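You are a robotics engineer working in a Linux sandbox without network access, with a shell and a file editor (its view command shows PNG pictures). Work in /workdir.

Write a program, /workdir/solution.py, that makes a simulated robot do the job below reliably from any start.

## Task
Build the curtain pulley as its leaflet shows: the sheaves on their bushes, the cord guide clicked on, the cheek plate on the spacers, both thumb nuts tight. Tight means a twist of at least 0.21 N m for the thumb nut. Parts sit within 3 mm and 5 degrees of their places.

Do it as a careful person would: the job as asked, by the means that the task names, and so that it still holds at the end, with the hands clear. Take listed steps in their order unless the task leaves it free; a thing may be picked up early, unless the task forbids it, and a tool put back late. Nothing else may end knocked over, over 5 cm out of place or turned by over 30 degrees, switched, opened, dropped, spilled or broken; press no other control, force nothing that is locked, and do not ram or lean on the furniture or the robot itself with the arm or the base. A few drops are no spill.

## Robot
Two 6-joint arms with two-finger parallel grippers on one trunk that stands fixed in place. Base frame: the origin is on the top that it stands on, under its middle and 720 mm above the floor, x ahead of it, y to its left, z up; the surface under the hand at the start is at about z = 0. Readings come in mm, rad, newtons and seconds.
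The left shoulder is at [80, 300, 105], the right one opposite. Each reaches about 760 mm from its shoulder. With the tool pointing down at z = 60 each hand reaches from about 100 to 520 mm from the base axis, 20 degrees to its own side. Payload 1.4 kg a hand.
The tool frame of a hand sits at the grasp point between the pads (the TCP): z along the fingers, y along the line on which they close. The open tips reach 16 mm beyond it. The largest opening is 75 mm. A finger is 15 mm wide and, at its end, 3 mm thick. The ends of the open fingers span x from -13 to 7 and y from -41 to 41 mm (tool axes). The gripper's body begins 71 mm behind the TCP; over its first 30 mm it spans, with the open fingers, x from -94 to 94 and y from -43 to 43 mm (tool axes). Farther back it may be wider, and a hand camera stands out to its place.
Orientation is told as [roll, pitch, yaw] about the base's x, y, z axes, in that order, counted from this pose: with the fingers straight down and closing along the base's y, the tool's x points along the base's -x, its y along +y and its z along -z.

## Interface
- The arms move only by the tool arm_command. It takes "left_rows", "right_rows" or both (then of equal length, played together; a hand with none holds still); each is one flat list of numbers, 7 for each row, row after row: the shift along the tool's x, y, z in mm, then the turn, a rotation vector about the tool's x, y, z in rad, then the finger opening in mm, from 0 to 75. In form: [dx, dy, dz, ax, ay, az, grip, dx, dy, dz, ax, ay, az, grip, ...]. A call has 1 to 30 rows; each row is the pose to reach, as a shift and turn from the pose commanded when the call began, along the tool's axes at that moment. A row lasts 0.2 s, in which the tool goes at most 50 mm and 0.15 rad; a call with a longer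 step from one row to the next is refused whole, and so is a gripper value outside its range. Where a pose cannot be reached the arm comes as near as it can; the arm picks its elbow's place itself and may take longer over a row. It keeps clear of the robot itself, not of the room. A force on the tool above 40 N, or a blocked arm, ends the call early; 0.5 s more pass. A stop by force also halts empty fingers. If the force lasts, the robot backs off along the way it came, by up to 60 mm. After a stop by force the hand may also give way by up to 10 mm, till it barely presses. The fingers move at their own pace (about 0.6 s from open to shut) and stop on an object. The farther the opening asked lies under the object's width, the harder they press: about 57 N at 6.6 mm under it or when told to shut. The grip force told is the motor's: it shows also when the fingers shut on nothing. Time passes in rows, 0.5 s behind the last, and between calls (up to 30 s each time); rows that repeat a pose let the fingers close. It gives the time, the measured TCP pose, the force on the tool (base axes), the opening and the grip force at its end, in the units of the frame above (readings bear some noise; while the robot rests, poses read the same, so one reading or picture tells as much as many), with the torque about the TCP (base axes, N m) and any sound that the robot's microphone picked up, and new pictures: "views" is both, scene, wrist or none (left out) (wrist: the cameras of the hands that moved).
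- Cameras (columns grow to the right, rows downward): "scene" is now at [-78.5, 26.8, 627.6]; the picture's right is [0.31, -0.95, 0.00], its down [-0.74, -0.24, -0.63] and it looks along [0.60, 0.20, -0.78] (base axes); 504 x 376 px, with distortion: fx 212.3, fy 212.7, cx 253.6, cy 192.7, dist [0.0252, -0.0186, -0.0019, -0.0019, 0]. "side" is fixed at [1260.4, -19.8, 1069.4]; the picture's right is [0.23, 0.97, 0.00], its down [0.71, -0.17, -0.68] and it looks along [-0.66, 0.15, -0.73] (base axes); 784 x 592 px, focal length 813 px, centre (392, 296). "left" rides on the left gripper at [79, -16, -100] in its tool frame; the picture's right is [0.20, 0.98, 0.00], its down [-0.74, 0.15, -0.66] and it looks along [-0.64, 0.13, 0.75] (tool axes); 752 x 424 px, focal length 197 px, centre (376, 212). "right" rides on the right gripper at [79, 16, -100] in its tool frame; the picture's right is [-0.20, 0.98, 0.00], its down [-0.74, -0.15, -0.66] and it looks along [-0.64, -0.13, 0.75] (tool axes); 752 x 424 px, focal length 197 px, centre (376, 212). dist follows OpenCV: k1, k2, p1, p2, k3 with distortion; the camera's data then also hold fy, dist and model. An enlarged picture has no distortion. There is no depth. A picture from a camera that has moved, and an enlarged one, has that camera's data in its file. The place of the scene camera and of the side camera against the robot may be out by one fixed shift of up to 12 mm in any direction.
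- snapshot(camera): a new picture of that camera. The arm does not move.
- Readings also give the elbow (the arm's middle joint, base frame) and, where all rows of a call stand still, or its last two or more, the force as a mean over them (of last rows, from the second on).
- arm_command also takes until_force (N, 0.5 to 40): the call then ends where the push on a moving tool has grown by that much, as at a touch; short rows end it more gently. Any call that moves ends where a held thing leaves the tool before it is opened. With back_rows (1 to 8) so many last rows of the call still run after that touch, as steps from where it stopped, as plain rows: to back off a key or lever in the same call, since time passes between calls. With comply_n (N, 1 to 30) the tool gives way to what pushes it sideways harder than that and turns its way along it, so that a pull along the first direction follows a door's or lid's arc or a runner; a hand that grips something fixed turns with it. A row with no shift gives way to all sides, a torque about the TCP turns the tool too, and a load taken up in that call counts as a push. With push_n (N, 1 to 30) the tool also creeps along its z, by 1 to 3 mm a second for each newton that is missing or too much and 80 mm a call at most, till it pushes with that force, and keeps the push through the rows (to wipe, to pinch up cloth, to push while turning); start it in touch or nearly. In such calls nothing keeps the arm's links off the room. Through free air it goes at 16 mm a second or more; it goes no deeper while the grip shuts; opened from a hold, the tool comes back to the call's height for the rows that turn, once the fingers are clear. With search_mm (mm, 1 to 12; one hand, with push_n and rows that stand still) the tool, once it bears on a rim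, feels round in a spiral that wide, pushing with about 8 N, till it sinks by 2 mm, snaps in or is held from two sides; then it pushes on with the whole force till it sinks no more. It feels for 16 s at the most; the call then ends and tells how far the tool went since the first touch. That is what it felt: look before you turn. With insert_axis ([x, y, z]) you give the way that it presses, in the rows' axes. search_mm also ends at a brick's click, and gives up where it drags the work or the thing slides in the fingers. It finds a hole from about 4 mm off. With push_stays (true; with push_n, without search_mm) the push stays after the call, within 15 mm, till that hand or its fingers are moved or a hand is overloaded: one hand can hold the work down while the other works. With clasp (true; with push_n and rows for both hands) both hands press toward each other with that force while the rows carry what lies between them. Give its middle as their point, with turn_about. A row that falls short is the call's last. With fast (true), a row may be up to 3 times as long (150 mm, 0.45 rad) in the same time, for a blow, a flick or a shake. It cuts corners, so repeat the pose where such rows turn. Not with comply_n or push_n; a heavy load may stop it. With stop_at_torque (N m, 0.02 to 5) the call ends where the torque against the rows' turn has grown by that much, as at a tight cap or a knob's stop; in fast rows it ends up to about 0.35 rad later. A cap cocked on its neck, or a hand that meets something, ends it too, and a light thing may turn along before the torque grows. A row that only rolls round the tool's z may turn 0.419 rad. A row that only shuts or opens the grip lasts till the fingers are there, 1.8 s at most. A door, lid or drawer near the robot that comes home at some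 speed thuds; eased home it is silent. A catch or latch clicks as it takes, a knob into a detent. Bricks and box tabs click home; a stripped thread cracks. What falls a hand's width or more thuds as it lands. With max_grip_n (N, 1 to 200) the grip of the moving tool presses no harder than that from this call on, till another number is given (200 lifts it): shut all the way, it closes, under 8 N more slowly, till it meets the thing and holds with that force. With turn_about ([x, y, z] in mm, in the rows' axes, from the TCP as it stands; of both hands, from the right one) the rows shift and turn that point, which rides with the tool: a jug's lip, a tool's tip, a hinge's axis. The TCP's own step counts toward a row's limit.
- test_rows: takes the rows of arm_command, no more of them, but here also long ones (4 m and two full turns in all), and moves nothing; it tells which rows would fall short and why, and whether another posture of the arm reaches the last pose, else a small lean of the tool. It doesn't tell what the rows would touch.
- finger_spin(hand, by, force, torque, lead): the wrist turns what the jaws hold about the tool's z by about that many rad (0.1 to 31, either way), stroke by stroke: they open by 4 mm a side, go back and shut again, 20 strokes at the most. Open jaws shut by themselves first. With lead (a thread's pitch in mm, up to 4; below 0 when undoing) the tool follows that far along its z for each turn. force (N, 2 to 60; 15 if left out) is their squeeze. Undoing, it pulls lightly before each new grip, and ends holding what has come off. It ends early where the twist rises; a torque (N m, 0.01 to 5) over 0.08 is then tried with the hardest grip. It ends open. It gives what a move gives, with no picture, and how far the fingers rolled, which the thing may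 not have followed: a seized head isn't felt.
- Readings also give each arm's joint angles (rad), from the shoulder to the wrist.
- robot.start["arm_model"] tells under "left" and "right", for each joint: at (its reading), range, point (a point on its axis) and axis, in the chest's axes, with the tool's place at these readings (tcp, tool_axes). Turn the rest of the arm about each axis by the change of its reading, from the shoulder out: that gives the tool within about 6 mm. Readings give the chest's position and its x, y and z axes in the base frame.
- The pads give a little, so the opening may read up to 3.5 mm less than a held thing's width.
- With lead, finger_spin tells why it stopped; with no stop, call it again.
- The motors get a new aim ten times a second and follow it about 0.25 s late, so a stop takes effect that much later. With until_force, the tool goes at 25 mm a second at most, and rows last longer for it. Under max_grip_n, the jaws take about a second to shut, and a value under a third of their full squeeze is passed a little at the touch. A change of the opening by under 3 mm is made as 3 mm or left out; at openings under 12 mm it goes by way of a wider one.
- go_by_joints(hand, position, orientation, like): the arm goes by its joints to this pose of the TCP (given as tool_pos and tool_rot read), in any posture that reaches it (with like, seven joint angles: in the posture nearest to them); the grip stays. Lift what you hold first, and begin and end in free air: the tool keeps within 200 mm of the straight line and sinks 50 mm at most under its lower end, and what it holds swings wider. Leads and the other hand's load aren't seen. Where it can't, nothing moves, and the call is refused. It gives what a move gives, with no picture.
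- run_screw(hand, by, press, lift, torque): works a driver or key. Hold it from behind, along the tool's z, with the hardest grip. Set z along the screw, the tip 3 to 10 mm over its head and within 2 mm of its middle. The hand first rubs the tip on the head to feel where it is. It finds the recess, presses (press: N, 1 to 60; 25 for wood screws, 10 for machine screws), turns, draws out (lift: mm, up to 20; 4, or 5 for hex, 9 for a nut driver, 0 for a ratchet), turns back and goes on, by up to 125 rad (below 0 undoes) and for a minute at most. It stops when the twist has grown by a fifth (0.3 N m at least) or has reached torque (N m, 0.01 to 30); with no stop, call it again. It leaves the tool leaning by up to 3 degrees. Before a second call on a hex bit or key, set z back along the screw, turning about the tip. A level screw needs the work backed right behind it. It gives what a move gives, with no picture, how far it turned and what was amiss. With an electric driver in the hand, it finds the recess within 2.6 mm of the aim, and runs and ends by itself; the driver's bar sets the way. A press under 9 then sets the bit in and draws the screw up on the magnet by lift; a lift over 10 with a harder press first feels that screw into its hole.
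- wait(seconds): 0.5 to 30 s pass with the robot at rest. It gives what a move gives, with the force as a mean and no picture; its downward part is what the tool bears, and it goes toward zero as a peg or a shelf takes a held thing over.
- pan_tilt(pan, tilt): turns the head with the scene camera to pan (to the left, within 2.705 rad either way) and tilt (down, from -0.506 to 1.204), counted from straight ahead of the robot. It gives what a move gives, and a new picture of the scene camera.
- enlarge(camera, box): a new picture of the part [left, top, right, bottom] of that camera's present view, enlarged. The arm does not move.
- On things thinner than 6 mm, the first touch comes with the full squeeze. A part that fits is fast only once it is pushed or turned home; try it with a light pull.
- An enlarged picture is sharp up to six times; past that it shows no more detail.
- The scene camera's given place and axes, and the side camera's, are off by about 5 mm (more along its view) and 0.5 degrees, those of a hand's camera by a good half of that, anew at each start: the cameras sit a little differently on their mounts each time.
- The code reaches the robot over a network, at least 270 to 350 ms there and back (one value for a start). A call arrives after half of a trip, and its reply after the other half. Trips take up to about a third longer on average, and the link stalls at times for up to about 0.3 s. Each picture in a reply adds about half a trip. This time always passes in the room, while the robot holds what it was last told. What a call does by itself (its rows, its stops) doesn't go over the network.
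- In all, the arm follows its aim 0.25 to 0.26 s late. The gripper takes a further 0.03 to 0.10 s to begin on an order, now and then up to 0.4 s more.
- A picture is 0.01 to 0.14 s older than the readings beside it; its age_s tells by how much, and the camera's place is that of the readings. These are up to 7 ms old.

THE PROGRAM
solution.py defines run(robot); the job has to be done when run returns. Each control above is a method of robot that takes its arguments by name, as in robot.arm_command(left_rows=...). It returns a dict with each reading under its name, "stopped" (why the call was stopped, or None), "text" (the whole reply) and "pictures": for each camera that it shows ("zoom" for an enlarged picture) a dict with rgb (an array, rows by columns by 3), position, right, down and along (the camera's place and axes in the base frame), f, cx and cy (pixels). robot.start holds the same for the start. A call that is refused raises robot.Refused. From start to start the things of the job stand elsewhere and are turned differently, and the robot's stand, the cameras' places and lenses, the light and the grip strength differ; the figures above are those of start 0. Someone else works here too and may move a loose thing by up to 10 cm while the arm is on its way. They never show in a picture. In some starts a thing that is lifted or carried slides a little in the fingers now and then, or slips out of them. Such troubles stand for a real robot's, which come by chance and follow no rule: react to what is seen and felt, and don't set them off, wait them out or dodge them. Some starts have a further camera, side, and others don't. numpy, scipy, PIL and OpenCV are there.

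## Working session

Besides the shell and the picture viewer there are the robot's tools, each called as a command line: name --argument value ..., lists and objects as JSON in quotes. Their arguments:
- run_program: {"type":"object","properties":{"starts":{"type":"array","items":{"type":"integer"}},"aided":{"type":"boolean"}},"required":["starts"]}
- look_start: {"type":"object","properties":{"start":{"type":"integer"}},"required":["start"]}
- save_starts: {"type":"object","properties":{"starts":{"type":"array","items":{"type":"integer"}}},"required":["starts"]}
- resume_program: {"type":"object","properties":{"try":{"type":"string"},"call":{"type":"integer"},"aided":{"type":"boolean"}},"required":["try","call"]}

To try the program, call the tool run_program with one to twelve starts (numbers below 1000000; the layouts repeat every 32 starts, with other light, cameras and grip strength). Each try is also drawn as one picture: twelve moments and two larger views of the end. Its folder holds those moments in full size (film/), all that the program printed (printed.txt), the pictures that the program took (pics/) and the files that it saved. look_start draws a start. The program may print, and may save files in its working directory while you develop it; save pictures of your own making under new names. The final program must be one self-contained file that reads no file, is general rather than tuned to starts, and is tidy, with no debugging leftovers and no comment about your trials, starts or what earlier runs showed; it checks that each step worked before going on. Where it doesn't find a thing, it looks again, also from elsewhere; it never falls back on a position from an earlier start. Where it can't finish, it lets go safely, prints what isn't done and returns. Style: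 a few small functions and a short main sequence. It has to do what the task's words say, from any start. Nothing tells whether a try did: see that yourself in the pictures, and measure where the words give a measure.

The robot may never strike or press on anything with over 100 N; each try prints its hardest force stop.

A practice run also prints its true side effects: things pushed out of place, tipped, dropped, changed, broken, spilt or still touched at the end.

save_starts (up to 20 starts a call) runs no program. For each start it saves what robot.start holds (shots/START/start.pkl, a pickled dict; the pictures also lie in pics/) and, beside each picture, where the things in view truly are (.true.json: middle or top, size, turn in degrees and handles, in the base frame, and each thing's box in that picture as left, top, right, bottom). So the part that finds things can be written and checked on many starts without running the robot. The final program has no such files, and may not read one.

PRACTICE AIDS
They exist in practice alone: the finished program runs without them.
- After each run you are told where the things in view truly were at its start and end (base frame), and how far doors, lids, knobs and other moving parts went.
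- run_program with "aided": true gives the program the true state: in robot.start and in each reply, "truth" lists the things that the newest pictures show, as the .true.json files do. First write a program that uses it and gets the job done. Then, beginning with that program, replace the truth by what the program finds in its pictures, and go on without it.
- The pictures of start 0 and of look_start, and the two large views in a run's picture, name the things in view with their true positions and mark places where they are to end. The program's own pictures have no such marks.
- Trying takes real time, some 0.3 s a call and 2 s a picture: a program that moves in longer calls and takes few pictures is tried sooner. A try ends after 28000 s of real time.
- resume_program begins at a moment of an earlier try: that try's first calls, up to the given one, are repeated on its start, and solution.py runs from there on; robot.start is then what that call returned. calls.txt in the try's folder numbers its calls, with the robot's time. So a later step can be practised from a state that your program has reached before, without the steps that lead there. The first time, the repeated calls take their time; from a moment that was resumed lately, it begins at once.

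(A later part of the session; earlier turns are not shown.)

```bash
cd /workdir && cat src/g_plan.py src/h_work.py
```

```text
TILTS = (0, 10, -10, 20, -20, 28, -28, 35, -35, 42, -42, 48, -48, 53)
HOVER = 35.0


class Failure(Exception):
    """A step did not work out."""


class Thing:
    """A loose part, which stands at stance (a place on the ground and a heading) in one of its rests."""

    def __init__(self, kind, rest, stance):
        self.kind, self.rest, self.stance = kind, rest, stance

    @property
    def T(self):
        return self.stance @ self.rest.T


# hold: the part's pose in the hand; start and end: the tool's poses.
Carry = collections.namedtuple("Carry", "cost thing arm hold start end")
NO_CARRY = Carry(np.inf, None, None, None, None, None)


def cheapest(options):
    return min(options, key=lambda option: option[0])


def levelled(T, z=0):
    return yawed(heading(T), (*T[:2, 3], z))


def backed(T, height):
    """The tool's pose drawn up by a height, and back as well where it is tilted."""
    return shifted(T, height * (EZ - T[:3, 2] * (1, 1, 0)))


def alike(kind):
    """The turns about its z that make no difference to holding or fitting a part."""
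    return [yawed(a) for a in np.arange(0, 2 * np.pi - 0.01, np.pi if is_bar(kind) else np.pi / 12)]


def in_range(q, margin=0.03):
    return np.all((q > LIMITS[:, 0] + margin) & (q < LIMITS[:, 1] - margin))


def clearance(arm, q, obstacles, gap, load=None):
    """How far the arm at q, and the load (a kind of part and its pose in the hand), stay from the top and the obstacles."""
    balls, chain = body_balls(arm.side, round(gap)), arm.chain(q)
    frames = chain[balls[:, 0].astype(int)]
    points, radii = np.einsum("nij,nj->ni", frames[:, :3, :3], balls[:, 1:4]) + frames[:, :3, 3], balls[:, 4]
    tips, outer = (radii < 4), balls[:, 0] > 2
    room = min(40, (points[:, 2] - radii + 10 * tips).min(),
               (norm(points - apply(chain[0], (0, 0, 70))) - radii - 75)[outer].min())
    if load:
        carried = apply(chain[-1] @ load[1], load[0].shape.points[::len(load[0].shape.points) // 40])
        points, radii = np.vstack([points, carried]), np.r_[radii, np.zeros(len(carried))]
        room = min(room, carried[:, 2].min())
    for shape, T in obstacles:
        local = apply(inv(T), points)
        if (norm(local) - radii).min() < shape.radius + room:
            room = min(room, (shape.distance(local) - radii).min())
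    return room


def route(arm, goal, obstacles):
    """Joint angles that lead round the obstacles to a goal, with more room the farther the hand is from both ends."""
    start, rng = arm.angles(), np.random.default_rng(0)
    ends = [(q, clearance(arm, q, obstacles, arm.gap, arm.load) - 1) for q in (start, goal)]

    def between(a, b, step):
        return np.linspace(a, b, int(np.abs(b - a).max() / step) + 2)[1:]

    def free(a, b):
        return all(in_range(q, -0.03) and clearance(arm, q, obstacles, arm.gap, arm.load)
                   >= min(25, *(room + 50 * np.abs(q - end).max() for end, room in ends))
                   for q in rng.permutation(between(a, b, 0.035)))

    def raised(q, by):
        return q - np.array([0, 0.4, 0.7, -0.3, 0, 0]) * by

    trees = [[[q]] + [[q, raised(q, by)] for by in (0.15, 0.3, 0.6) if free(q, raised(q, by))] for q in (start, goal)]
    pairs = sorted(itertools.product(*trees), key=lambda pair: len(pair[0]) + len(pair[1]))
    for attempt in range(1500):
        for out, back in pairs:
            if free(out[-1], back[-1]):
                path = out + back[::-1]
                return [q for a, b in zip(path, path[1:]) for q in between(a, b, 0.09)]
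        aim = np.clip(start + (goal - start) * rng.random() + rng.normal(0, 0.5, 6), *LIMITS.T)
        grown, other = trees[attempt % 2], trees[1 - attempt % 2]
        near = min(grown, key=lambda branch: norm(branch[-1] - aim))
        new, pairs = near + [near[-1] + (aim - near[-1]) * min(1, 0.6 / norm(aim - near[-1]))], []
        if free(near[-1], new[-1]):
            grown.append(new)
            pairs = [(new, min(other, key=lambda branch: norm(branch[-1] - new[-1])))[::-1 if attempt % 2 else 1]]
    raise Failure("no free way for the arm")


def tool_axes(tilt, lean=0):
    """The tool closing along y, tilted about that line with its fingers toward x, and leaning out of it (degrees)."""
    return turn(-EY * np.radians(tilt)) @ turn(EX * np.radians(lean)) @ DOWN


def holds(thing, rough):
    """The ways to hold a thing, cheapest first: a cost and its pose in the hand. Rough ones are askew or off centre."""
    kind, rest = thing.kind, thing.rest
    upright, spare = abs(rest.T[2, 2]) > 0.99, max(kind.size[0] / 2 - 30, 0)
    tips = max(rest.tips, 0.5 - thing.stance[2, 3])
    leans = (0, 14, -14, 28, -28) if rough and upright else (0,)
    offsets = np.linspace(-spare, spare, 5) if rough and spare else (0,)
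    options = []
    for tilt, lean, offset, half_turn in itertools.product(TILTS, leans, offsets, (0,) if upright else (0, np.pi)):
        axes = turn(EZ * half_turn) @ tool_axes(tilt, lean)
        lowest = (np.array([(5.2, 0, 15.4), (-7.7, 0, 14.2)]) @ axes[2]).min() - abs(axes[2, 1]) * rest.width / 2
        place = apply(rest.T, (offset, 0, kind.size[2] / 2)) - axes @ (-2, 0, 7)
        place[2] = tips + max(abs(tilt) - 42, 0) / 2 - lowest
        options.append(((tilt / 14) ** 2 + abs(lean) / 4 + abs(offset) / 12, inv(pose(place, axes)) @ rest.T))
    return sorted(options, key=lambda option: option[0])


def best_pose(arm, poses, obstacles, gap, above, load=None):
    """The cheapest of the tool poses that the arm can come down to from above(pose): its cost and the pose."""
    options = []
    for T in poses:
        q = arm.solve(T)
        if in_range(q) and in_range(high := arm.solve(above(T))):
            slack = min(np.min([q, high] - LIMITS[:, 0]), np.min(LIMITS[:, 1] - [q, high]))
            options.append((20 * max(0.2 - slack, 0) + abs(q[5]) * 0.5, T, q, high))
    best = (np.inf, None)
    for cost, T, q, high in sorted(options, key=lambda option: option[0]):
        if cost < best[0]:
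            room = min(clearance(arm, q, obstacles, gap), clearance(arm, high, obstacles, gap, load))
            if room > 0.5:
                best = cheapest([best, (cost + max(30 / (room + 1) - 30 / 11, 0), T)])
    return best


def plan_carry(bench, thing, goals, above, rough=False, limit=np.inf):
    """The cheapest way under a limit to carry a thing to one of some poses."""
    obstacles, width, best = bench.obstacles(thing), thing.rest.width, NO_CARRY._replace(cost=limit)
    alikes = [thing.stance @ S @ thing.rest.T for S in (alike(thing.kind) if abs(thing.rest.T[2, 2]) > 0.99 else [np.eye(4)])]
    for (cost, hold), arm in itertools.product(holds(thing, rough), bench.arms):
        if cost < best.cost:
            fetch, start = best_pose(arm, alikes @ inv(hold), obstacles, min(width + 18, OPEN), lambda T: backed(T, HOVER))
            if cost + fetch < best.cost:
                bring, end = best_pose(arm, goals @ inv(hold), obstacles, width + 8, above, (thing.kind, hold))
                best = cheapest([best, Carry(cost + fetch + bring, thing, arm, hold, start, end)])
    return best if best.arm else NO_CARRY


def plan_seating(bench, thing, seat):
    """The cheapest way to carry a thing straight to its seat."""
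    goals = [bench.frame @ pose(seat.place) @ S for S in alike(seat.kind)]
    return plan_carry(bench, thing, goals, lambda T: shifted(T, EZ * (max(seat.entry + 14, 64) - seat.place[2])), limit=40)


def free_spots(bench, thing, toward):
    """Places on the top with room for a thing and a hand, in easy reach of the arms nearest to it and to a goal."""
    grid = np.array([(x, y, 0) for x in range(140, 560, 20) for y in range(-460, 461, 20)], float)
    room = np.min([shape.distance(apply(inv(T), grid + EZ * z)) for z in (3, 7, 19)
                   for shape, T in bench.obstacles(thing)], 0) - thing.kind.size[0] / 2
    cost = np.maximum(70 - room, 0) / 10 + 100 * (room < 18) + norm(grid - thing.T[:3, 3]) / 400
    for place in (thing.T[:3, 3], toward):
        reach = norm(grid[:, :2] - (60, np.copysign(300, place[1])))
        cost += np.maximum(np.abs(reach - 330) - 60, 0) / 15
    spots = []
    for place in grid[np.argsort(cost)]:
        if len(spots) < 8 and all(norm(place - spot) > 65 for spot in spots):
            spots.append(place)
    return spots


def landings(kind, rest, spot):
    """The poses in which a part may be let go at a spot, to end in a rest. The guide rights itself from a lean."""
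    tilts = (0, 0.52, -0.52) if kind is GUIDE else (0,)
    turns = [np.eye(4)] if is_bar(kind) or rest is kind.rests[0] else alike(kind)[::2]
    leaning = [pose(axes=turn(EX * tilt)) @ rest.T @ S for tilt in tilts for S in turns]
    return [yawed(a, spot) @ shifted(T, -EZ * apply(T, kind.shape.points)[:, 2].min())
            for T in leaning for a in np.arange(0, 2 * np.pi, np.pi / 12)]


def plan_staging(bench, thing, seat):
    """The cheapest way to set a thing down where it lies better for its seat: both carries' cost, the first, the thing then."""
    kind, best = thing.kind, (np.inf, NO_CARRY, None)
    for rest in kind.rests[:1] if thing.rest.T[2, 2] > -0.5 else kind.rests[1:2]:
        for spot in free_spots(bench, thing, apply(bench.frame, seat.place)):
            first = plan_carry(bench, thing, landings(kind, rest, spot), lambda T: backed(T, HOVER), True, min(best[0], 45))
            if first.arm:
                moved = Thing(kind, rest, levelled(first.end @ first.hold @ inv(rest.T)))
                then = copy.copy(bench)
                then.loose = [moved if other is thing else other for other in bench.loose]
                best = cheapest([best, (first.cost + min(plan_seating(then, moved, seat).cost, 50), first, moved)])
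    return best


PARKED = np.array([1.9, 0.25, 1.45, 1.4, 0, 0])


class Bench:
    """The arms and all that is known of the things round them."""

    def __init__(self, robot):
        self.robot, self.arms = robot, [Arm(robot, name) for name in ("left", "right")]
        self.frame, self.fixtures, self.loose, self.seated = None, [(MAST, np.eye(4))], [], []

    def parts(self, *without):
        return ([(thing.kind.shape, thing.T) for thing in self.loose if thing not in without]
                + [(seat.kind.shape, self.frame @ pose(seat.place)) for seat in self.seated])

    def obstacles(self, *without):
        return self.fixtures + [(FRAME, self.frame)] + self.parts(*without)

    def park(self, arm):
        goal = PARKED * (arm.side, 1, 1, 1, 1, 1)
        if np.abs(arm.angles() - goal).max() > 0.15:
            arm.follow(route(arm, goal, self.obstacles()))

    def travel(self, arm, T, *without):
        for other in self.arms:
            if other is not arm:
                self.park(other)
        stopped = arm.follow(route(arm, arm.solve(T), self.obstacles(*without)))
        if stopped:
            raise Failure(f"the {arm.name} arm was stopped: {stopped}")


def frame_viewpoints(bench, arm, count):
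    """Tool poses, far apart and in a short round, from which the hand's camera sees most of the frame."""
    rng, options, lens = np.random.default_rng(1), [], copy.copy(arm.lens)
    for _ in range(3000):
        place = bench.frame[:3, 3] + rng.uniform((-160, -200, 125), (120, 200, 190))
        T = pose(place, turn(EZ * rng.uniform(-np.pi, np.pi)) @ tool_axes(*rng.uniform((-15, -25), (40, 25))))
        lens.camera, q = T @ arm.mount, arm.solve(T)
        off = np.abs(lens.project(bench.frame[:3, 3]) - lens.centre + (0, 45))
        if in_range(q, 0.1) and np.all(off < (70, 45)) and clearance(arm, q, bench.obstacles(), OPEN) > 35:
            options.append((q, T))
    chosen = [min(options, key=lambda option: norm(option[1][:2, 3] - bench.frame[:2, 3]))]
    while len(chosen) < count:
        chosen.append(max(options, key=lambda option: min(norm((option[0] - q) * (2, 1, 1, 1, 1, 0.5)) for q, _ in chosen)))
    return [T for _, T in chosen[:1] + sorted(chosen[1:], key=lambda option: option[0][5])]


def fit_errors(arm, sightings):
    """The arm's errors that best explain where the tool truly was at some joint angles."""
    spread = np.repeat([0.04, 0.04, 12, 0.015, 0.7, 0.004], 3)

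    def misfit(x):
        gaps = [inv(T) @ arm.chain(q, x * spread)[-1] for q, T in sightings]
        return np.concatenate([np.r_[D[:3, 3] / 0.5, turn_of(D) / 0.002] for D in gaps] + [x])

    return least_squares(misfit, arm.errors / spread, loss="soft_l1", f_scale=2).x * spread


def tune(bench, arm):
    """Learn where the camera sits from a look at the fingers, and the arm's errors from looks at the frame."""
    arm.grip(OPEN)
    looks, mounts, sightings, rng = [], [], [], np.random.default_rng(2)
    for T in frame_viewpoints(bench, arm, 6):
        bench.travel(arm, T)
        shape, tool = arm.hand()
        if len(mounts) < 2:
            view = arm.look(apply(tool, (0, 0, -5)), 58)
            seen, score = best_fit(view, shape, [tool], 12, [5, 5, 5, 0.003, 0.003, 0.003], level=False)
            mounts.append((score, inv(seen) @ view.camera))
            arm.mount = max(mounts, key=lambda mount: mount[0])[1]
        looks.append((arm.angles(), arm.look(bench.frame[:3, 3], 135)))
        sightings = []
        for q, view in looks:
            tool = arm.chain(q)[-1]
            view.camera = tool @ arm.mount
            others = [(shape, tool)] + bench.parts()
            F, score = refine([view], FRAME, bench.frame, LOOSE, others, 6)
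            if score < 0.8:
                guesses = [bench.frame @ pose(axes=turn(v)) for v in rng.normal(0, 0.04, (40, 3))]
                F, score = best_fit(view, FRAME, guesses, 70, LOOSE, others, level=False, reach=8, keep=6)
            if score > 0.78:
                sightings.append((q, bench.frame @ inv(F) @ tool))
        arm.errors = fit_errors(arm, sightings)
    if len(sightings) < 4:
        raise Failure(f"the {arm.name} hand's camera did not make out the frame")
    arm.tuned = True
```

```bash
cd /workdir && cat src/i_hands.py src/x_log.py src/x_main1.py src/x_survey.py
```

```text
def look_at(arm, kind, T, margin):
    return arm.look(apply(T, (0, 0, kind.size[2] / 2)), kind.size[0] * 0.4 + margin + 6)


def close_on(arm, kind, rest, T):
    """Grip a part that is seen at T."""
    arm.grip(0)
    if abs(arm.value("finger_gap") - rest.width + 1) > 5:
        raise Failure(f"the {kind.name} is not in the hand")
    held = inv(arm.tool()) @ T
    arm.load = (kind, shifted(held, -EY * apply(held, (0, 0, kind.size[2] / 2))[1]))


def pick(bench, carry):
    """Look at a thing from close by, grip it and lift it."""
    thing, arm, kind = carry.thing, carry.arm, carry.thing.kind
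    arm.grip(thing.rest.width + 18)
    bench.travel(arm, backed(carry.start, HOVER))
    guess = carry.start @ carry.hold
    spread = [4, 4, 4, 0.008, 0.008, 0.1 if kind.period or thing.rest is not kind.rests[0] else 0.001]
    T, score = best_fit(look_at(arm, kind, guess, 14), kind.shape, spun(kind, guess), 14, spread,
                        [arm.hand()] + bench.obstacles(thing), level=False)
    if score < 0.62:
        raise Failure(f"the {kind.name} is not where it was")
    aligned = T if is_bar(kind) else pose(T[:3, 3], guess[:3, :3])
    target = aligned @ inv(carry.hold)
    for height, within in ((22, 1.5), (8, None), (0, 1.0)):
        arm.move(backed(target, height), within)
    close_on(arm, kind, thing.rest, T)
    bench.loose.remove(thing)
    arm.move(backed(target, HOVER))


def see_load(bench, arm):
    """Measure how the part sits in the hand. Returns the view."""
    (kind, hold), (fingers, tool) = arm.load, arm.hand()
    view, others = look_at(arm, kind, tool @ hold, 12), [(fingers, tool)] + bench.obstacles()
    spread = [3, 0.7, 3, 0.01, 0.05, 0.01] if kind is not NUT else [3, 0.7, 3, 0.03, 0.05, 0.05]
    T, score = refine([view], kind.shape, tool @ hold, spread, others, 2.5, tool[:3, :3])
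    if score < 0.75:
        guesses = [G for a in np.arange(-0.6, 0.61, 0.1) for G in spun(kind, tool @ pose(axes=turn(EY * a)) @ hold)]
        T, score = max((T, score + 0.05), best_fit(view, kind.shape, guesses, 12, spread, others, False, keep=5,
                                                   axes=tool[:3, :3]), key=lambda fit: fit[1])
    if score < 0.6 or arm.value("finger_gap") < 10:
        raise Failure(f"the {kind.name} is not seen in the hand")
    arm.load = (kind, inv(tool) @ T)
    return view


def see_seat(bench, arm, seat, views, others):
    """Measure the pose of a seat from where the hand is."""
    views, others = [arm.look(apply(bench.frame, seat.place), 90)] + views, [arm.hand()] + bench.parts() + others
    spread = [4, 4, 4, 0.02, 0.02, 0.02]
    frame, score = refine(views, FRAME, bench.frame, spread, others, 3)
    if score < 0.7:
        guesses = [bench.frame @ yawed(a) for a in np.linspace(-0.2, 0.2, 15)]
        frame, _ = best_fit(views[0], FRAME, guesses, 25, LOOSE, others, False, 4, 5)
        frame, score = refine(views, FRAME, frame, spread, others, 2)
    if score < 0.6:
        raise Failure("the frame is not where it was")
    if norm(frame[:2, 3] - bench.frame[:2, 3]) > 6 or abs(heading(inv(bench.frame) @ frame)) > 0.04:
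        bench.frame = levelled(frame)
    return frame @ pose(seat.place)


def sight(bench, arm, seat):
    """The pose that the held part is to have in its seat, and how far above that it is."""
    view = see_load(bench, arm)
    held = arm.tool() @ arm.load[1]
    place = see_seat(bench, arm, seat, [view], [(seat.kind.shape, held)])
    local = inv(place) @ held
    angle = np.round(heading(local) / np.pi) * np.pi if is_bar(seat.kind) else heading(local)
    return place @ yawed(angle), local[2, 3]


def swayed(arm, goal, height, side=0.0, tilt=0.0):
    """The tool's pose that holds the part at a height over its goal, shifted and tilted toward one finger."""
    across = unit(arm.tool()[:3, 1] * (1, 1, 0))
    return pose(apply(goal, EZ * height) + across * side, turn(np.cross(EZ, across) * tilt) @ goal[:3, :3]) @ inv(arm.load[1])


def enter(bench, arm, seat):
    """Line the held part up over its pins and start it on them: straight, or else tilted and with a slide."""
    rim = seat.entry - seat.place[2]
    for tilt in (0, 0.1, -0.1, 0, 0.1, -0.1)[seat.kind.shape is SHEAVE:]:
        goal, height = sight(bench, arm, seat)
        for above in (10, 3, 3):
            if height > rim + above + 1 or above == 3:
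                arm.move(swayed(arm, goal, rim + above), 1.0)
                goal, height = sight(bench, arm, seat)
                if above == 3 and norm((inv(goal) @ arm.tool() @ arm.load[1])[:2, 3]) < 1:
                    break
        steps = ((2, 2, 1), (-6, 2, 1), (-6, -7, 1), (-6, -4, 0.3), (-8, 0, 0)) if tilt else ((2, 0, 0), (-9, 0, 0))
        arm.push(*[swayed(arm, goal, rim + z, side * tilt * 10, share * tilt) for z, side, share in steps], pace=0.05)
        goal, height = sight(bench, arm, seat)
        if height < rim - 2.5:
            return goal
        arm.push(swayed(arm, goal, rim + 6))
    raise Failure(f"the {seat.kind.name} did not go on")


def work_down(bench, arm, seat, goal):
    """Slide the held part down its pins; where it sticks, rock it under a growing push."""
    depth, hold, arm.heard = THREAD if seat.kind is NUT else 0, arm.load[1], ""
    rocking = [(0, 0)] + [(0, 1), (-1, 1), (-1, 0), (0, -1), (1, -1), (1, 0)] * 2 + [(0, 0)]
    for force in (0, 2, 6, 0, 9, 11, 0, 13, 16, 0, 20, 25, 30):
        if force:
            share = min((height - depth) / 5, 1) * (0.5 if seat.kind is NUT else 1)
            arm.push(*[swayed(arm, goal, height - 3, 6 * share * side, 0.11 * share * tilt) for side, tilt in rocking],
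                     force=force, pace=0.5)
        else:
            arm.push(arm.tool(), swayed(arm, goal, depth - 3), pace=0.12, until_force=6)
        goal, height = sight(bench, arm, seat)
        done = "click" in arm.heard if seat.kind is GUIDE else height < depth + 1.0
        if done or norm(turn_of(inv(hold) @ arm.load[1])[:2]) > 0.1:
            break
    arm.push(arm.tool(), pace=0.2)


def let_go(arm, lift):
    arm.grip(arm.value("finger_gap") + 10)
    arm.load = None
    tool = arm.tool()
    arm.push(tool @ pose((0, 0, -18)), backed(tool, lift), pace=0.3)


def see_seated(bench, arm, seat):
    """The pose of a seat, and that of the part on its pins, as seen from the open hand."""
    kind, T = seat.kind, bench.frame @ pose(seat.place)
    view = look_at(arm, kind, T, 20)
    place = see_seat(bench, arm, seat, [], [(kind.shape, T)])
    heights = np.arange(0, seat.entry - seat.place[2] + 1, 3)
    others = [arm.hand(), (FRAME, place @ inv(pose(seat.place)))] + bench.parts()
    spread = [1, 1, 3, 0.03, 0.03, 0.1 if kind is NUT else 0.005]
    fits = [best_fit(view, kind.shape, spun(kind, place @ pose(EZ * z)), 2.5, spread, others, False, 1.5, 1) for z in heights]
    T, score = max(fits, key=lambda fit: fit[1] - norm((inv(place) @ fit[0])[:2, 3]) / 25)
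    if score < 0.6 or norm((inv(place) @ T)[:2, 3]) > 3:
        raise Failure(f"the {kind.name} is not seen on its pins")
    return place, T


def regrip(bench, arm, seat, hold, place, T):
    """Take a part that is stuck on its pins again, from another side if there is room."""
    level, was = shifted(place, EZ * (T[2, 3] - place[2, 3])), arm.tool()[:3, 1]
    poses = sorted([level @ S @ inv(hold) for S in alike(seat.kind)], key=lambda U: abs(U[:3, 1] @ was))
    for some in (poses[:len(poses) // 2], poses):
        _, target = best_pose(arm, some, bench.obstacles(), arm.gap, lambda U: backed(U, HOVER))
        if target is not None:
            bench.travel(arm, backed(target, HOVER))
            place, T = see_seated(bench, arm, seat)
            target = pose(T[:3, 3], (target @ hold)[:3, :3]) @ inv(hold)
            for height, within in ((22, 1.5), (0, 1.0)):
                arm.move(backed(target, height), within, pace=0.4)
            return close_on(arm, seat.kind, seat.kind.rests[0], pose(T[:3, 3], T[:3, :3] @ turn(EZ * heading(inv(T) @ target @ hold))))
    raise Failure(f"there is no room to take the {seat.kind.name} again")


def seat_part(bench, carry, seat):
    """Put a part in its seat, and see that it is down."""
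    arm, depth = carry.arm, THREAD if seat.kind is NUT else 0
    pick(bench, carry)
    bench.travel(arm, shifted(carry.end, EZ * (max(seat.entry + 14, 64) - seat.place[2])))
    goal = enter(bench, arm, seat)
    for _ in range(4):
        work_down(bench, arm, seat, goal)
        let_go(arm, HOVER)
        place, T = see_seated(bench, arm, seat)
        local = inv(place) @ T
        if local[2, 3] < depth + 1.8 and local[2, 2] > np.cos(0.07):
            return bench.seated.append(seat)
        regrip(bench, arm, seat, carry.hold, place, T)
        goal, _ = sight(bench, arm, seat)
    raise Failure(f"the {seat.kind.name} does not go down")


def set_down(bench, carry, moved):
    """Carry a part to another place on the top."""
    arm = carry.arm
    pick(bench, carry)
    bench.travel(arm, backed(carry.end, HOVER))
    see_load(bench, arm)
    goal = carry.end @ carry.hold
    lowest = apply(carry.end @ arm.load[1], moved.kind.shape.points)[:, 2].min()
    for height in (8, 0):
        arm.move(backed(shifted(carry.end, -EZ * lowest), height), 1.5, pace=0.3)
    let_go(arm, HOVER)
    bench.loose.append(moved)


def plan_strokes(bench, seat):
    """The arm, the hold and the headings of the longest clockwise stroke that turns a nut on its stud."""
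    place, obstacles, options = bench.frame @ pose(seat.place), bench.obstacles(), []
    angles = np.arange(2 * np.pi, -2 * np.pi, -0.13)
    for (cost, hold), arm in itertools.product(holds(Thing(NUT, NUT.rests[0], place), False)[:9], bench.arms):
        free = [best_pose(arm, [place @ yawed(a) @ inv(hold)], obstacles, 42, lambda T: backed(T, HOVER))[0] < 12 for a in angles]
        for ok, run in itertools.groupby(zip(free, angles), lambda pair: pair[0]):
            stroke = [a for _, a in run][1:-1]
            if ok and len(stroke) > 4:
                options.append((cost + 100 / min(len(stroke), 25), arm, hold, stroke[max(len(stroke) - 25, 0) // 2:][:25]))
    if not options:
        raise Failure("no hand can turn the thumb nut")
    return cheapest(options)[1:]


def twist(arm, path):
    """Turn the held nut along a path until it is snug, then step by step. Returns the last torque."""
    if not arm.push(*path, force=3, pace=1, stop_at_torque=0.15):
        return 0.0
    here = np.argmin([norm(turn_of(inv(T) @ arm.tool())) for T in path])
    torque = 0.0
    for A, B in zip(path[here:], path[here + 1:]):
        for share in (0.5, 1):
            arm.push(*[blend(A, B, share)] * 3, pace=1)
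            torque = -arm.value("ft_torque") @ arm.tool()[:3, 2] / -arm.tool()[2, 2]
            if torque > TIGHT:
                return torque
    return torque


def tighten(bench, seat):
    """Screw a nut down, stroke by stroke, until it is tight."""
    arm, hold, angles = plan_strokes(bench, seat)
    place, height = bench.frame @ pose(seat.place), THREAD
    arm.grip(42)
    bench.travel(arm, backed(place @ yawed(angles[0], EZ * height) @ inv(hold), HOVER))
    bench.seated.remove(seat)
    for _ in range(int(70 / (angles[0] - angles[-1])) + 3):
        place, T = see_seated(bench, arm, seat)
        height = max((inv(place) @ T)[2, 3], 0)
        path = [place @ yawed(a, EZ * height) @ inv(hold) for a in angles]
        arm.move(path[0], 1.5, pace=0.5)
        arm.grip(0)
        torque = twist(arm, path)
        arm.push(arm.tool())
        arm.grip(42)
        if torque > TIGHT:
            break
        here = np.argmin([norm(turn_of(inv(T) @ arm.tool())) for T in path])
        arm.push(*[shifted(T, EZ * 2) for T in path[here::-1]], pace=1)
    arm.move(backed(arm.tool(), HOVER), pace=0.5)
    place, T = see_seated(bench, arm, seat)
    bench.seated.append(seat)
    if torque <= TIGHT or (inv(place) @ T)[2, 3] > 2.5:
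        raise Failure("the thumb nut does not come tight")


# ---- development only ----
import pickle, time, os, sys, traceback
np.set_printoptions(precision=2, suppress=True, linewidth=220)
LOG, FITS, SHOT = [], [], [0]
NAMES = {id(k.shape): k.name for k in (BUSH, RED, SPACER, GUIDE, PLATE, NUT)}; NAMES[id(FRAME)] = 'frame'; NAMES[id(LEAFLET)] = 'leaflet'
TRUE = {'bronze bush':BUSH,'red sheave wheel':RED,'white sheave wheel':WHITE,'spacer sleeve':SPACER,'cord guide':GUIDE,'cheek plate':PLATE,'thumb nut':NUT}
CLOCK = [0]
TRACE = open('trace.txt', 'w')
def say(*a): print('%6.1f' % CLOCK[0], *a, flush=True, file=TRACE)
def vec(D): return np.r_[D[:3, 3], np.degrees(turn_of(D))]
def shot(view, shape, T, others, score, tag):
    im = view.rgb[:, :, ::-1].copy(); _, px, _ = view.outline(shape, T, others)
    if im.shape[1] < 376: k = 2; im = cv2.resize(im, None, fx=2, fy=2, interpolation=cv2.INTER_CUBIC)
    else: k = 1
    for u in (px + .5) * k - .5: cv2.circle(im, (int(round(u[0] * 4)), int(round(u[1] * 4))), 2, (0, 255, 0), -1, cv2.LINE_8, 2)
    SHOT[0] += 1; cv2.imwrite('f%03d_%s_%02.0f.jpg' % (SHOT[0], tag.replace(' ', ''), score * 100), im, [1, 88]); return SHOT[0]
DEPTH = [0]
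def logged(name):
    f = globals()[name]
    def g(views, shape, T, *a, **k):
        DEPTH[0] += 1
        try: r = f(views, shape, T, *a, **k)
        finally: DEPTH[0] -= 1
        if DEPTH[0] == 0:
            V = views if isinstance(views, list) else [views]; T0 = T[0] if isinstance(T, list) else T
            others = k.get('others', a[1] if name == 'refine' and len(a) > 1 else a[2] if name == 'best_fit' and len(a) > 2 else ())
            tag = NAMES.get(id(shape), 'hand'); n = [shot(v, shape, r[0], others, r[1], tag) for v in V]
            say('   fit', tag, n, '%.2f' % r[1], vec(inv(T0) @ r[0]))
        return r
    globals()[name] = g
logged('refine'); logged('best_fit')
def quiet(name):
    f = globals()[name]
    def g(*a, **k):
        DEPTH[0] += 1
        try: return f(*a, **k)
        finally: DEPTH[0] -= 1
    globals()[name] = g
def traced(name):
    f = globals()[name]
    def g(*a, **k):
        say(name, *[x.name if isinstance(x, (Arm, Kind)) else x.kind.name if isinstance(x, Thing) else (x.kind.name, x.place) if isinstance(x, Seat) else round(x, 2) if isinstance(x, (int, float)) else '' for x in a]); t = time.process_time()
        r = f(*a, **k)
        if isinstance(r, (float, bool, np.bool_)) or time.process_time() - t > 8: say(' ', name, '->', r if isinstance(r, (float, bool, np.bool_)) else '', 'cpu %.0f' % (time.process_time() - t))
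        return r
    globals()[name] = g
_move, _follow, _grip = Arm.move, Arm.follow, Arm.grip
def move(self, T, within=None, **k):
    r = _move(self, T, within, **k); D = self.tool()
    say('   move', T[:3, 3].round(1), 'off', (D[:3, 3] - T[:3, 3]).round(1), np.degrees(turn_of(D[:3, :3] @ T[:3, :3].T)).round(1), 'F', self.value('contact_force'), 'gap', self.value('finger_gap')); return r
def follow(self, *a, **k):
    r = _follow(self, *a, **k); CLOCK[0] = self.reply['clock']
    if r: say('   STOPPED', r[:70])
    LOG.append((self.side, joints(self.side, self.aim), self.angles(), self.value('contact_force'), self.value('ft_torque')))
    if len(LOG) % 10 == 0: pickle.dump(LOG, open('log.pkl', 'wb'))
    if 'push_n' in k: say('   PUSH', self.tool()[:3, 3], self.value('contact_force'), self.reply['text'].split('clock')[0][:400])
    for line in self.reply['text'].split('\n'):
        if any(w in line for w in ('sound', 'heard', 'short')): say('   TEXT', line[:200])
    return r
def grip(self, gap):
    r = _grip(self, gap)
    if gap < 1: say('   grip', r, self.value('gripper_force'))
    return r
_push = Arm.push
def push(self, *P, **k):
    r = _push(self, *P, **k); D = self.tool(); T = P[-1]
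    say('   push', T[:3, 3].round(1), 'off', (D[:3, 3] - T[:3, 3]).round(1), np.degrees(turn_of(D[:3, :3] @ T[:3, :3].T)).round(1), 'F', k.get('force', 0), self.value('contact_force'), 'T', self.value('ft_torque')); return r
Arm.move, Arm.follow, Arm.grip, Arm.push = move, follow, grip, push
def true_bench(bench, truth):
    bench.loose = []
    for t in truth:
        T = yawed(np.radians(t['yaw']), np.array(t['centre']) * (1, 1, 0))
        if t['name'] in TRUE:
            k = TRUE[t['name']]; bench.loose.append(Thing(k, k.rests[int(t['tilt'] > 45)], shifted(T, EZ * t['foot_top_z'][0])))
        elif t['name'] == 'pulley frame': bench.frame = T @ pose((0, 1, 0))
        elif t['name'] == 'batten rest': bench.fixtures.append((REST, T))
        elif 'leaflet' in t['name']: bench.fixtures.append((LEAFLET, T @ pose((0, -96.5, 0))))
import io, base64, zlib
class Counted:
    def __init__(s, robot, n=0): s._r, s.n, s.start, s.Refused = robot, n, robot.start, robot.Refused
    def __getattr__(s, name):
        f = getattr(s._r, name)
        def g(*a, **k):
            r = f(*a, **k); s.n += 1
            if 'clock' in r: CLOCK[0] = r['clock']
            return r
        return g
STATIC = dict(FRAME=FRAME, LEAFLET=LEAFLET, REST=REST, MAST=MAST, **{k.name: k for k in TRUE.values()}, **{'s' + k.name: k.shape for k in TRUE.values()}, **{'seat%d' % i: s for i, s in enumerate(STEPS)}, **{'r%d' % i + k.name: r for k in TRUE.values() for i, r in enumerate(k.rests)})
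class Pk(pickle.Pickler):
    def persistent_id(s, o):
        if isinstance(o, Counted): return 'robot'
        if isinstance(o, View): return None
        for n, v in STATIC.items():
            if v is o: return n
def state_of(o): return {k: v for k, v in o.__dict__.items()}
def checkpoint(bench, tag):
    arms = [dict(a.__dict__, heard='', lens=dict(f=a.lens.f, centre=a.lens.centre, size=a.lens.size), reply={k: v for k, v in a.reply.items() if k not in ('pictures', 'truth', 'arm_model')}) for a in bench.arms]
    d = dict({k: v for k, v in bench.__dict__.items() if k not in ('arms', 'loose')}, arms=arms, loose=[t.__dict__ for t in bench.loose], n=bench.robot.n)
    b = io.BytesIO(); Pk(b).dump(d); open('ck_%03d_%s.txt' % (bench.robot.n, tag.replace(' ', '')), 'wb').write(base64.b64encode(zlib.compress(b.getvalue())))
    say('CHECKPOINT', bench.robot.n, tag)
def restore(robot, text):
    class Un(pickle.Unpickler):
        def persistent_load(s, n): return robot if n == 'robot' else STATIC[n]
    def make(c, d): o = c.__new__(c); o.__dict__.update(d); return o
    d = Un(io.BytesIO(zlib.decompress(base64.b64decode(text)))).load(); robot.n = d.pop('n')
    d['arms'] = [make(Arm, dict(a, lens=make(View, a['lens']))) for a in d['arms']]; d['loose'] = [make(Thing, t) for t in d['loose']]
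    for a in d['arms']: a.aim = a.reading()
    return make(Bench, d)
def tell(arm, *names):
    t = arm.robot.snapshot(camera=arm.name).get('truth', [])
    for x in t:
        if any(n in x['name'] for n in names): say('   TRUTH', x['name'], x['centre'], 'yaw', x['yaw'], 'tilt', x['tilt'], x['foot_top_z'], {k: v for k, v in x.items() if k not in ('name', 'centre', 'yaw', 'tilt', 'foot_top_z', 'box', 'size')})
def outside(robot, place, radius, tag, camera='side'):
    if camera not in robot.start['pictures'] and camera != 'scene': camera = 'scene'
    v = View(robot.snapshot(camera=camera)['pictures'][camera]); c = v.project(np.array(place, float)); h = max(radius * v.f / norm(place - v.camera[:3, 3]), v.size[1] / 12)
    p = robot.enlarge(camera=camera, box=[int(a) for a in (c[0] - h * 1.33, c[1] - h, c[0] + h * 1.33, c[1] + h)])['pictures']['zoom']
    SHOT[0] += 1; cv2.imwrite('f%03d_out_%s.jpg' % (SHOT[0], tag), p['rgb'][:, :, ::-1])

_sight, _see_seated = sight, see_seated
def sight(bench, arm, seat):
    G, h = _sight(bench, arm, seat); D = inv(G) @ arm.tool() @ arm.load[1]
    say('  sight', D[:3, 3].round(1), 'tilt', np.degrees(turn_of(D)).round(1)); return G, h
def see_seated(bench, arm, seat):
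    DEPTH[0] += 1
    try: P, T = _see_seated(bench, arm, seat)
    finally: DEPTH[0] -= 1
    D = inv(P) @ T; say('  seated', D[:3, 3].round(1), 'tilt', np.degrees(D[:2, 2]).round(1)); return P, T
for n in ('tune','pick','enter','work_down','let_go','tighten','twist','set_down'): traced(n)
def run(robot):
    robot=Counted(robot)
    if CK: bench=restore(robot,CK)
    else:
        bench=Bench(robot); true_bench(bench,robot.start['truth'])
        for arm in bench.arms[::-1]:
            tune(bench,arm); say(arm.errors*np.repeat([100,100,1,100,1,100],3), vec(inv(arm.told_mount)@arm.mount))
    for seat in STEPS:
        while seat not in bench.seated:
            checkpoint(bench,seat.kind.name)
            things=[t for t in bench.loose if t.kind is seat.kind]
            direct=cheapest(plan_seating(bench,t,seat) for t in things)
            if direct.cost>9:
                st=cheapest(plan_staging(bench,t,seat) for t in things)
                if st[0]+2<direct.cost:
                    say('stage',st[0],st[1].arm.name); set_down(bench,st[1],st[2]); tell(st[1].arm,seat.kind.name); continue
            say('plan',seat.kind.name,direct.cost,direct.arm.name)
            seat_part(bench,direct,seat); tell(direct.arm,seat.kind.name)
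            if seat.kind is NUT: checkpoint(bench,'loose'); tighten(bench,seat)
    checkpoint(bench,'end')

def panorama(robot, times=5.0):
    wide = robot.pan_tilt(pan=0.0, tilt=1.0)["pictures"]["scene"]
    view = View(wide)
    grid = np.stack(np.meshgrid(np.arange(-20, 821, 20), np.arange(-620, 621, 20), [10]), -1).reshape(-1, 3)
    grid = grid[np.hypot(grid[:, 0] - 60, np.abs(grid[:, 1]) - 300) < 760]
    pixels = np.clip(view.project(grid), 0, view.size - 1)
    tile = (view.size / times).astype(int)
    low = pixels.min(0).astype(int)
    cells = np.unique(((pixels - low) // (tile - 3)).astype(int), axis=0)
    tiles=[]
    for cell in cells:
        corner = np.minimum(low + cell * (tile - 3), view.size - tile)
        tiles.append(robot.enlarge(camera="scene", box=[int(a) for a in (*corner, *(corner + tile))])["pictures"]["zoom"])
    return wide,tiles
def run(robot):
    L,R=Arm(robot,'left'),Arm(robot,'right')
    for a in (L,R):
        q=joints(a.side,a.read(),-.1)
        a.by_joints(np.array([q[0],-0.3,1.9,1.45,0,0])); a.by_joints(np.array([1.7*a.side,-0.3,1.9,1.45,0,0]))
    w,t=panorama(robot); LOG.append((w,t)); save(); print(len(t))
```

View /workdir/start0/pics/000_side.png

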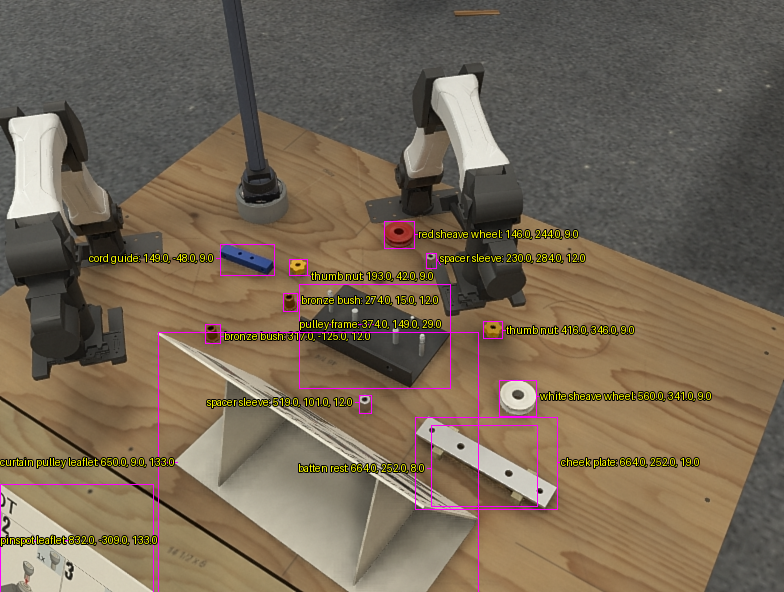

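```bash
cd /workdir && ls runs/ && ls runs/031_start1 | head -30 && ls dev && cat dev/env.py dev/t_find.py dev/t_plan.py dev/load.py && head -c 1500 runs/031_start1/calls.txt
```

```text
003_start1
004_start1
005_start1
006_start1
007_start1
008_start0
008_start12
008_start13
008_start15
008_start18
008_start2
008_start21
008_start25
008_start3
008_start31
008_start6
008_start9
009_start1
010_start1
011_start1
012_start1
013_start1
014_start1
015_start1
016_start1
017_start1
018_start1
019_start1
020_start1
021_start1
022_start1
023_start1
024_start1
025_start1
026_start1
027_start1
028_start1
029_start1
030_start1
031_start1
calls.txt
ck_034_bush.txt
ck_066_bush.txt
ck_107_redsheave.txt
ck_1090_loose.txt
ck_1399_end.txt
ck_182_whitesheave.txt
ck_289_spacer.txt
ck_333_spacer.txt
ck_375_cordguide.txt
ck_397_cordguide.txt
ck_470_cheekplate.txt
ck_516_thumbnut.txt
ck_594_loose.txt
ck_958_thumbnut.txt
f001_hand_87.jpg
f002_frame_30.jpg
f003_frame_93.jpg
f004_hand_84.jpg
f005_frame_93.jpg
f006_frame_94.jpg
f007_frame_93.jpg
f008_frame_94.jpg
f009_frame_92.jpg
f010_frame_93.jpg
f011_frame_94.jpg
f012_frame_92.jpg
f013_frame_95.jpg
f014_frame_94.jpg
f015_frame_94.jpg
ba.py
build.py
cal1.pkl
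cal1.py
cal2.py
cal3.pkl
cal3.py
col.py
env.py
ff.pkl
ff2.pkl
fing2.py
fing3.py
geo2.py
geo3.py
geo4.py
geo5.py
geo6.py
geo_frame.py
layouts.png
layouts.py
load.py
mk.sh
mos.py
s.png
s2.png
sheet.py
t_find.py
t_fing.py
t_k.py
t_kin.py
t_plan.py
t_reach.py
tp.sh
tr.sh
ts.sh
import pickle, sys, glob, json, os
for _f in sorted(glob.glob('/workdir/src/[a-w]_*.py')): exec(compile(open(_f).read(),_f,'exec'))
np.set_printoptions(precision=3,suppress=True,linewidth=160)
def readT(s,h): return pose(s[h+'_tool_pos'],Rotation.from_euler('xyz',s[h+'_tool_rot']).as_matrix()@DOWN)
from sheet import sheet
def draw(v,items,others=(),k=1,crop=None):
    im=cv2.resize(v.rgb[:,:,::-1].copy(),None,fx=k,fy=k,interpolation=cv2.INTER_CUBIC); allp=[]
    for sh,T in items:
        _,px,_=v.outline(sh,T,others); allp.append(px)
        for u in px: cv2.circle(im,(int(round(((u[0]+.5)*k-.5)*4)),int(round(((u[1]+.5)*k-.5)*4))),2,(0,255,0),-1,cv2.LINE_8,2)
    if crop:
        p=np.vstack(allp)*k
        if len(p):
            c=((p.min(0)+p.max(0))/2).astype(int); h=int(max(p.max(0)-p.min(0))/2*crop)+5
            im=cv2.copyMakeBorder(im,h,h,h,h,0)[c[1]:c[1]+2*h,c[0]:c[0]+2*h]
    return im
TRUE = {'bronze bush':BUSH,'red sheave wheel':RED,'white sheave wheel':WHITE,'spacer sleeve':SPACER,'cord guide':GUIDE,'cheek plate':PLATE,'thumb nut':NUT}
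_s=open('/workdir/src/x_log.py').read(); exec(_s[_s.index('def true_bench'):_s.index('import io, base64')])
class Fake:
    def __init__(s,i):
        from load import start
        s.start=start(i)
def bench_of(i):
    from load import truth
    b=Bench(Fake(i)); true_bench(b,truth(i)); return b
from env import *
from load import truth
from col import K,tpose
import time
for i in (0,2,3,6,9,12,13,15,18,21,25,31):
    t0=time.time(); v=View(stitch(pickle.load(open(f'/workdir/runs/008_start{i}/log.pkl','rb'))[0][1])); m=colour_masks(v)
    T=find_frame(v,m); t=[t for t in truth(i) if t['name']=='pulley frame'][0]
    F=pose(t['centre'],turn(EZ*np.radians(t['yaw'])))@pose((0,1,-29)); e=norm(T[:3,3]-F[:3,3]); v.camera=F@inv(T)@v.camera
    t1=time.time(); Lf,s=find_leaflet(v,m); t2=time.time(); t=[t for t in truth(i) if 'curtain' in t['name']][0]
    D=inv(pose(t['centre'],turn(EZ*np.radians(t['yaw'])))@pose((0,-96.5,-133)))@Lf
    out='%d fr %.0f leaf %.2f %s %.1f |'%(i,e,s,D[:3,3].round(),np.degrees(heading(D)))
    for name,k in K.items():
        R=find_parts(v,m,k,[(FRAME,F)]); tr=[tpose(t) for t in truth(i) if t['name']==name]; out+=' '+k.name[:3]
        for T,s in R[:len(tr)+1]:
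            d=min(norm(apply(T,(0,0,k.size[2]/2))-apply(U,(0,0,k.size[2]/2))) for U in tr); out+=' %.2f'%s+('(%.0f)'%d if d<9 else 'X')
    print(out,'t %.1f %.1f %.1f'%(t1-t0,t2-t1,time.time()-t2))
from env import *
import time
for i in map(int,sys.argv[1:]):
    b=bench_of(i); t0=time.time(); out=[]
    if b.frame is None: continue
    for seat in STEPS:
        for k in range(3):
            things=[t for t in b.loose if t.kind is seat.kind]
            if not things: out.append('none'); break
            direct=cheapest(plan_seating(b,t,seat) for t in things)
            if direct.cost>9:
                st=cheapest(plan_staging(b,t,seat) for t in things)
                if st[0]+2<direct.cost:
                    out.append('<%s%.0f>'%(st[1].arm.name[0],st[1].cost)); b.loose=[st[2] if t is st[1].thing else t for t in b.loose]; continue
            out.append('%s:%s%.0f'%(seat.kind.name.split()[-1][:3],direct.arm.name[0] if direct.arm else 'XXX',direct.cost)); break
        if things: b.loose.remove(direct.thing or things[0])
        b.seated.append(seat)
    print(i,' '.join(out),'t%.0f'%(time.time()-t0),flush=True)
import pickle, json, glob, numpy as np
def start(i): return pickle.load(open(f'/workdir/shots/{i}/start.pkl','rb'))
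def truth(i):
    out={}
    for f in sorted(glob.glob(f'/workdir/shots/{i}/pics/*.true.json')):
        for t in json.load(open(f))['things']:
            out[(t['name'],tuple(t['centre']))]=t
    return sorted(out.values(),key=lambda t:t['name'])
1 1.1 s arm_command
2 6.9 s arm_command
3 9.6 s arm_command
4 9.9 s enlarge
5 10.5 s enlarge
6 18.4 s arm_command
7 19.5 s arm_command
8 19.8 s enlarge
9 20.4 s enlarge
10 24.1 s arm_command
11 24.4 s enlarge
12 28.1 s arm_command
13 28.5 s enlarge
14 32.9 s arm_command
15 33.2 s enlarge
16 39.2 s arm_command
17 39.5 s enlarge
18 41.5 s arm_command
19 48.9 s arm_command
20 50.7 s arm_command
21 57.6 s arm_command
22 58.0 s enlarge
23 58.5 s enlarge
24 61.5 s arm_command
25 61.9 s enlarge
26 62.4 s enlarge
27 66.4 s arm_command
28 66.7 s enlarge
29 70.3 s arm_command
30 70.7 s enlarge
31 74.9 s arm_command
32 75.3 s enlarge
33 79.0 s arm_command
34 79.4 s enlarge
35 81.7 s arm_command
36 86.4 s arm_command
37 86.8 s enlarge
38 88.2 s arm_command
39 89.2 s arm_command
40 90.3 s arm_command
41 91.4 s arm_command
42 92.4 s arm_command
43 94.2 s arm_command
44 95.3 s arm_command
45 97.7 s arm_command
46 98.0 s enlarge
47 98.6 s enlarge
48 100.1 s arm_command
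49 101.2 s arm_command
50 101.5 s enlarge
51 102.1 s enlarge
52 103.5 s arm_command
53 103.8 s enlarge
54 104.4 s enlarge
55 106.7 s arm_command
56 107.1 s enlarge
57 107.6 s enlarge
58 110.2 s arm_command
59 110.5 s enlarge
60 111.1 s enlarge
61 112.4 s arm_command
62 113.7 s arm_command
63 115.4 s arm_command
64 115.7 s enlarge
65 116.2 s enlarge
66 117.3 s snapshot
67 119.2 s arm_command
68 126.1 s arm_command
69 127.3 s arm_command
70 133.3 s arm_command
71 133.6 s enlarge
72 135.0 s arm_command
73 136.0 s arm_command
74 1
```

```bash
cd /workdir && ls -l --time-style=full-iso runs/008_start*/log.pkl | awk '{print $7,$9}'; ls -l --time-style=full-iso runs/031_start1/ck_* runs/031_start1/f001* runs/031_start1/calls.txt runs/030_start1/calls.txt | awk '{print $6,$7,$9}'; ls runs/031_start1/pics | head -5; ls -l --time-style=full-iso runs/031_start1/pics | awk '{print $7,$9}' | sed -n '2p;100p;300p;600p;$p'; ls runs/031_start1 | grep -v '^f[0-9]\|^ck'; du -sh runs; df -h /workdir | tail -1
```

```text
16:19:00.805220713 runs/008_start0/log.pkl
16:18:37.637219736 runs/008_start12/log.pkl
16:18:37.465219728 runs/008_start13/log.pkl
16:19:03.353220820 runs/008_start15/log.pkl
16:18:53.109220388 runs/008_start18/log.pkl
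16:18:38.745219782 runs/008_start2/log.pkl
16:18:50.413220275 runs/008_start21/log.pkl
16:19:00.273220690 runs/008_start25/log.pkl
16:18:50.709220287 runs/008_start3/log.pkl
16:18:42.685219949 runs/008_start31/log.pkl
16:18:50.685220286 runs/008_start6/log.pkl
16:19:03.801220839 runs/008_start9/log.pkl
1970-01-01 00:00:00.000000000 runs/030_start1/calls.txt
1970-01-01 00:00:00.000000000 runs/031_start1/calls.txt
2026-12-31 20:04:47.465074503 runs/031_start1/ck_034_bush.txt
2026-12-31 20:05:18.050351130 runs/031_start1/ck_066_bush.txt
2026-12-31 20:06:03.539746796 runs/031_start1/ck_107_redsheave.txt
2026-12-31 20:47:31.934709684 runs/031_start1/ck_1090_loose.txt
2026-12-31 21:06:07.625947311 runs/031_start1/ck_1399_end.txt
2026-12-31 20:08:38.295786976 runs/031_start1/ck_182_whitesheave.txt
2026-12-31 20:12:16.915362405 runs/031_start1/ck_289_spacer.txt
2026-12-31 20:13:32.214264043 runs/031_start1/ck_333_spacer.txt
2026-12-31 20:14:45.395792306 runs/031_start1/ck_375_cordguide.txt
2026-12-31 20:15:09.471241706 runs/031_start1/ck_397_cordguide.txt
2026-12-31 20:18:01.385561689 runs/031_start1/ck_470_cheekplate.txt
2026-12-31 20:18:50.956741525 runs/031_start1/ck_516_thumbnut.txt
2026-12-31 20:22:22.341466349 runs/031_start1/ck_594_loose.txt
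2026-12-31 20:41:41.029269427 runs/031_start1/ck_958_thumbnut.txt
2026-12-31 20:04:04.161790262 runs/031_start1/f001_hand_87.jpg
000_left.json
000_left.png
000_right.json
000_right.png
000_scene.json
00:00:00.000000000 000_left.json
00:00:00.000000000 1053_zoom.json
00:00:00.000000000 1406_zoom.json
00:00:00.000000000 443_zoom.json
00:00:00.000000000 973_zoom.png
calls.txt
film
film.png
log.pkl
pics
printed.txt
solution.py
trace.txt
1.3G	runs
/dev/vda        252G  2.9G   79G   4% /
```

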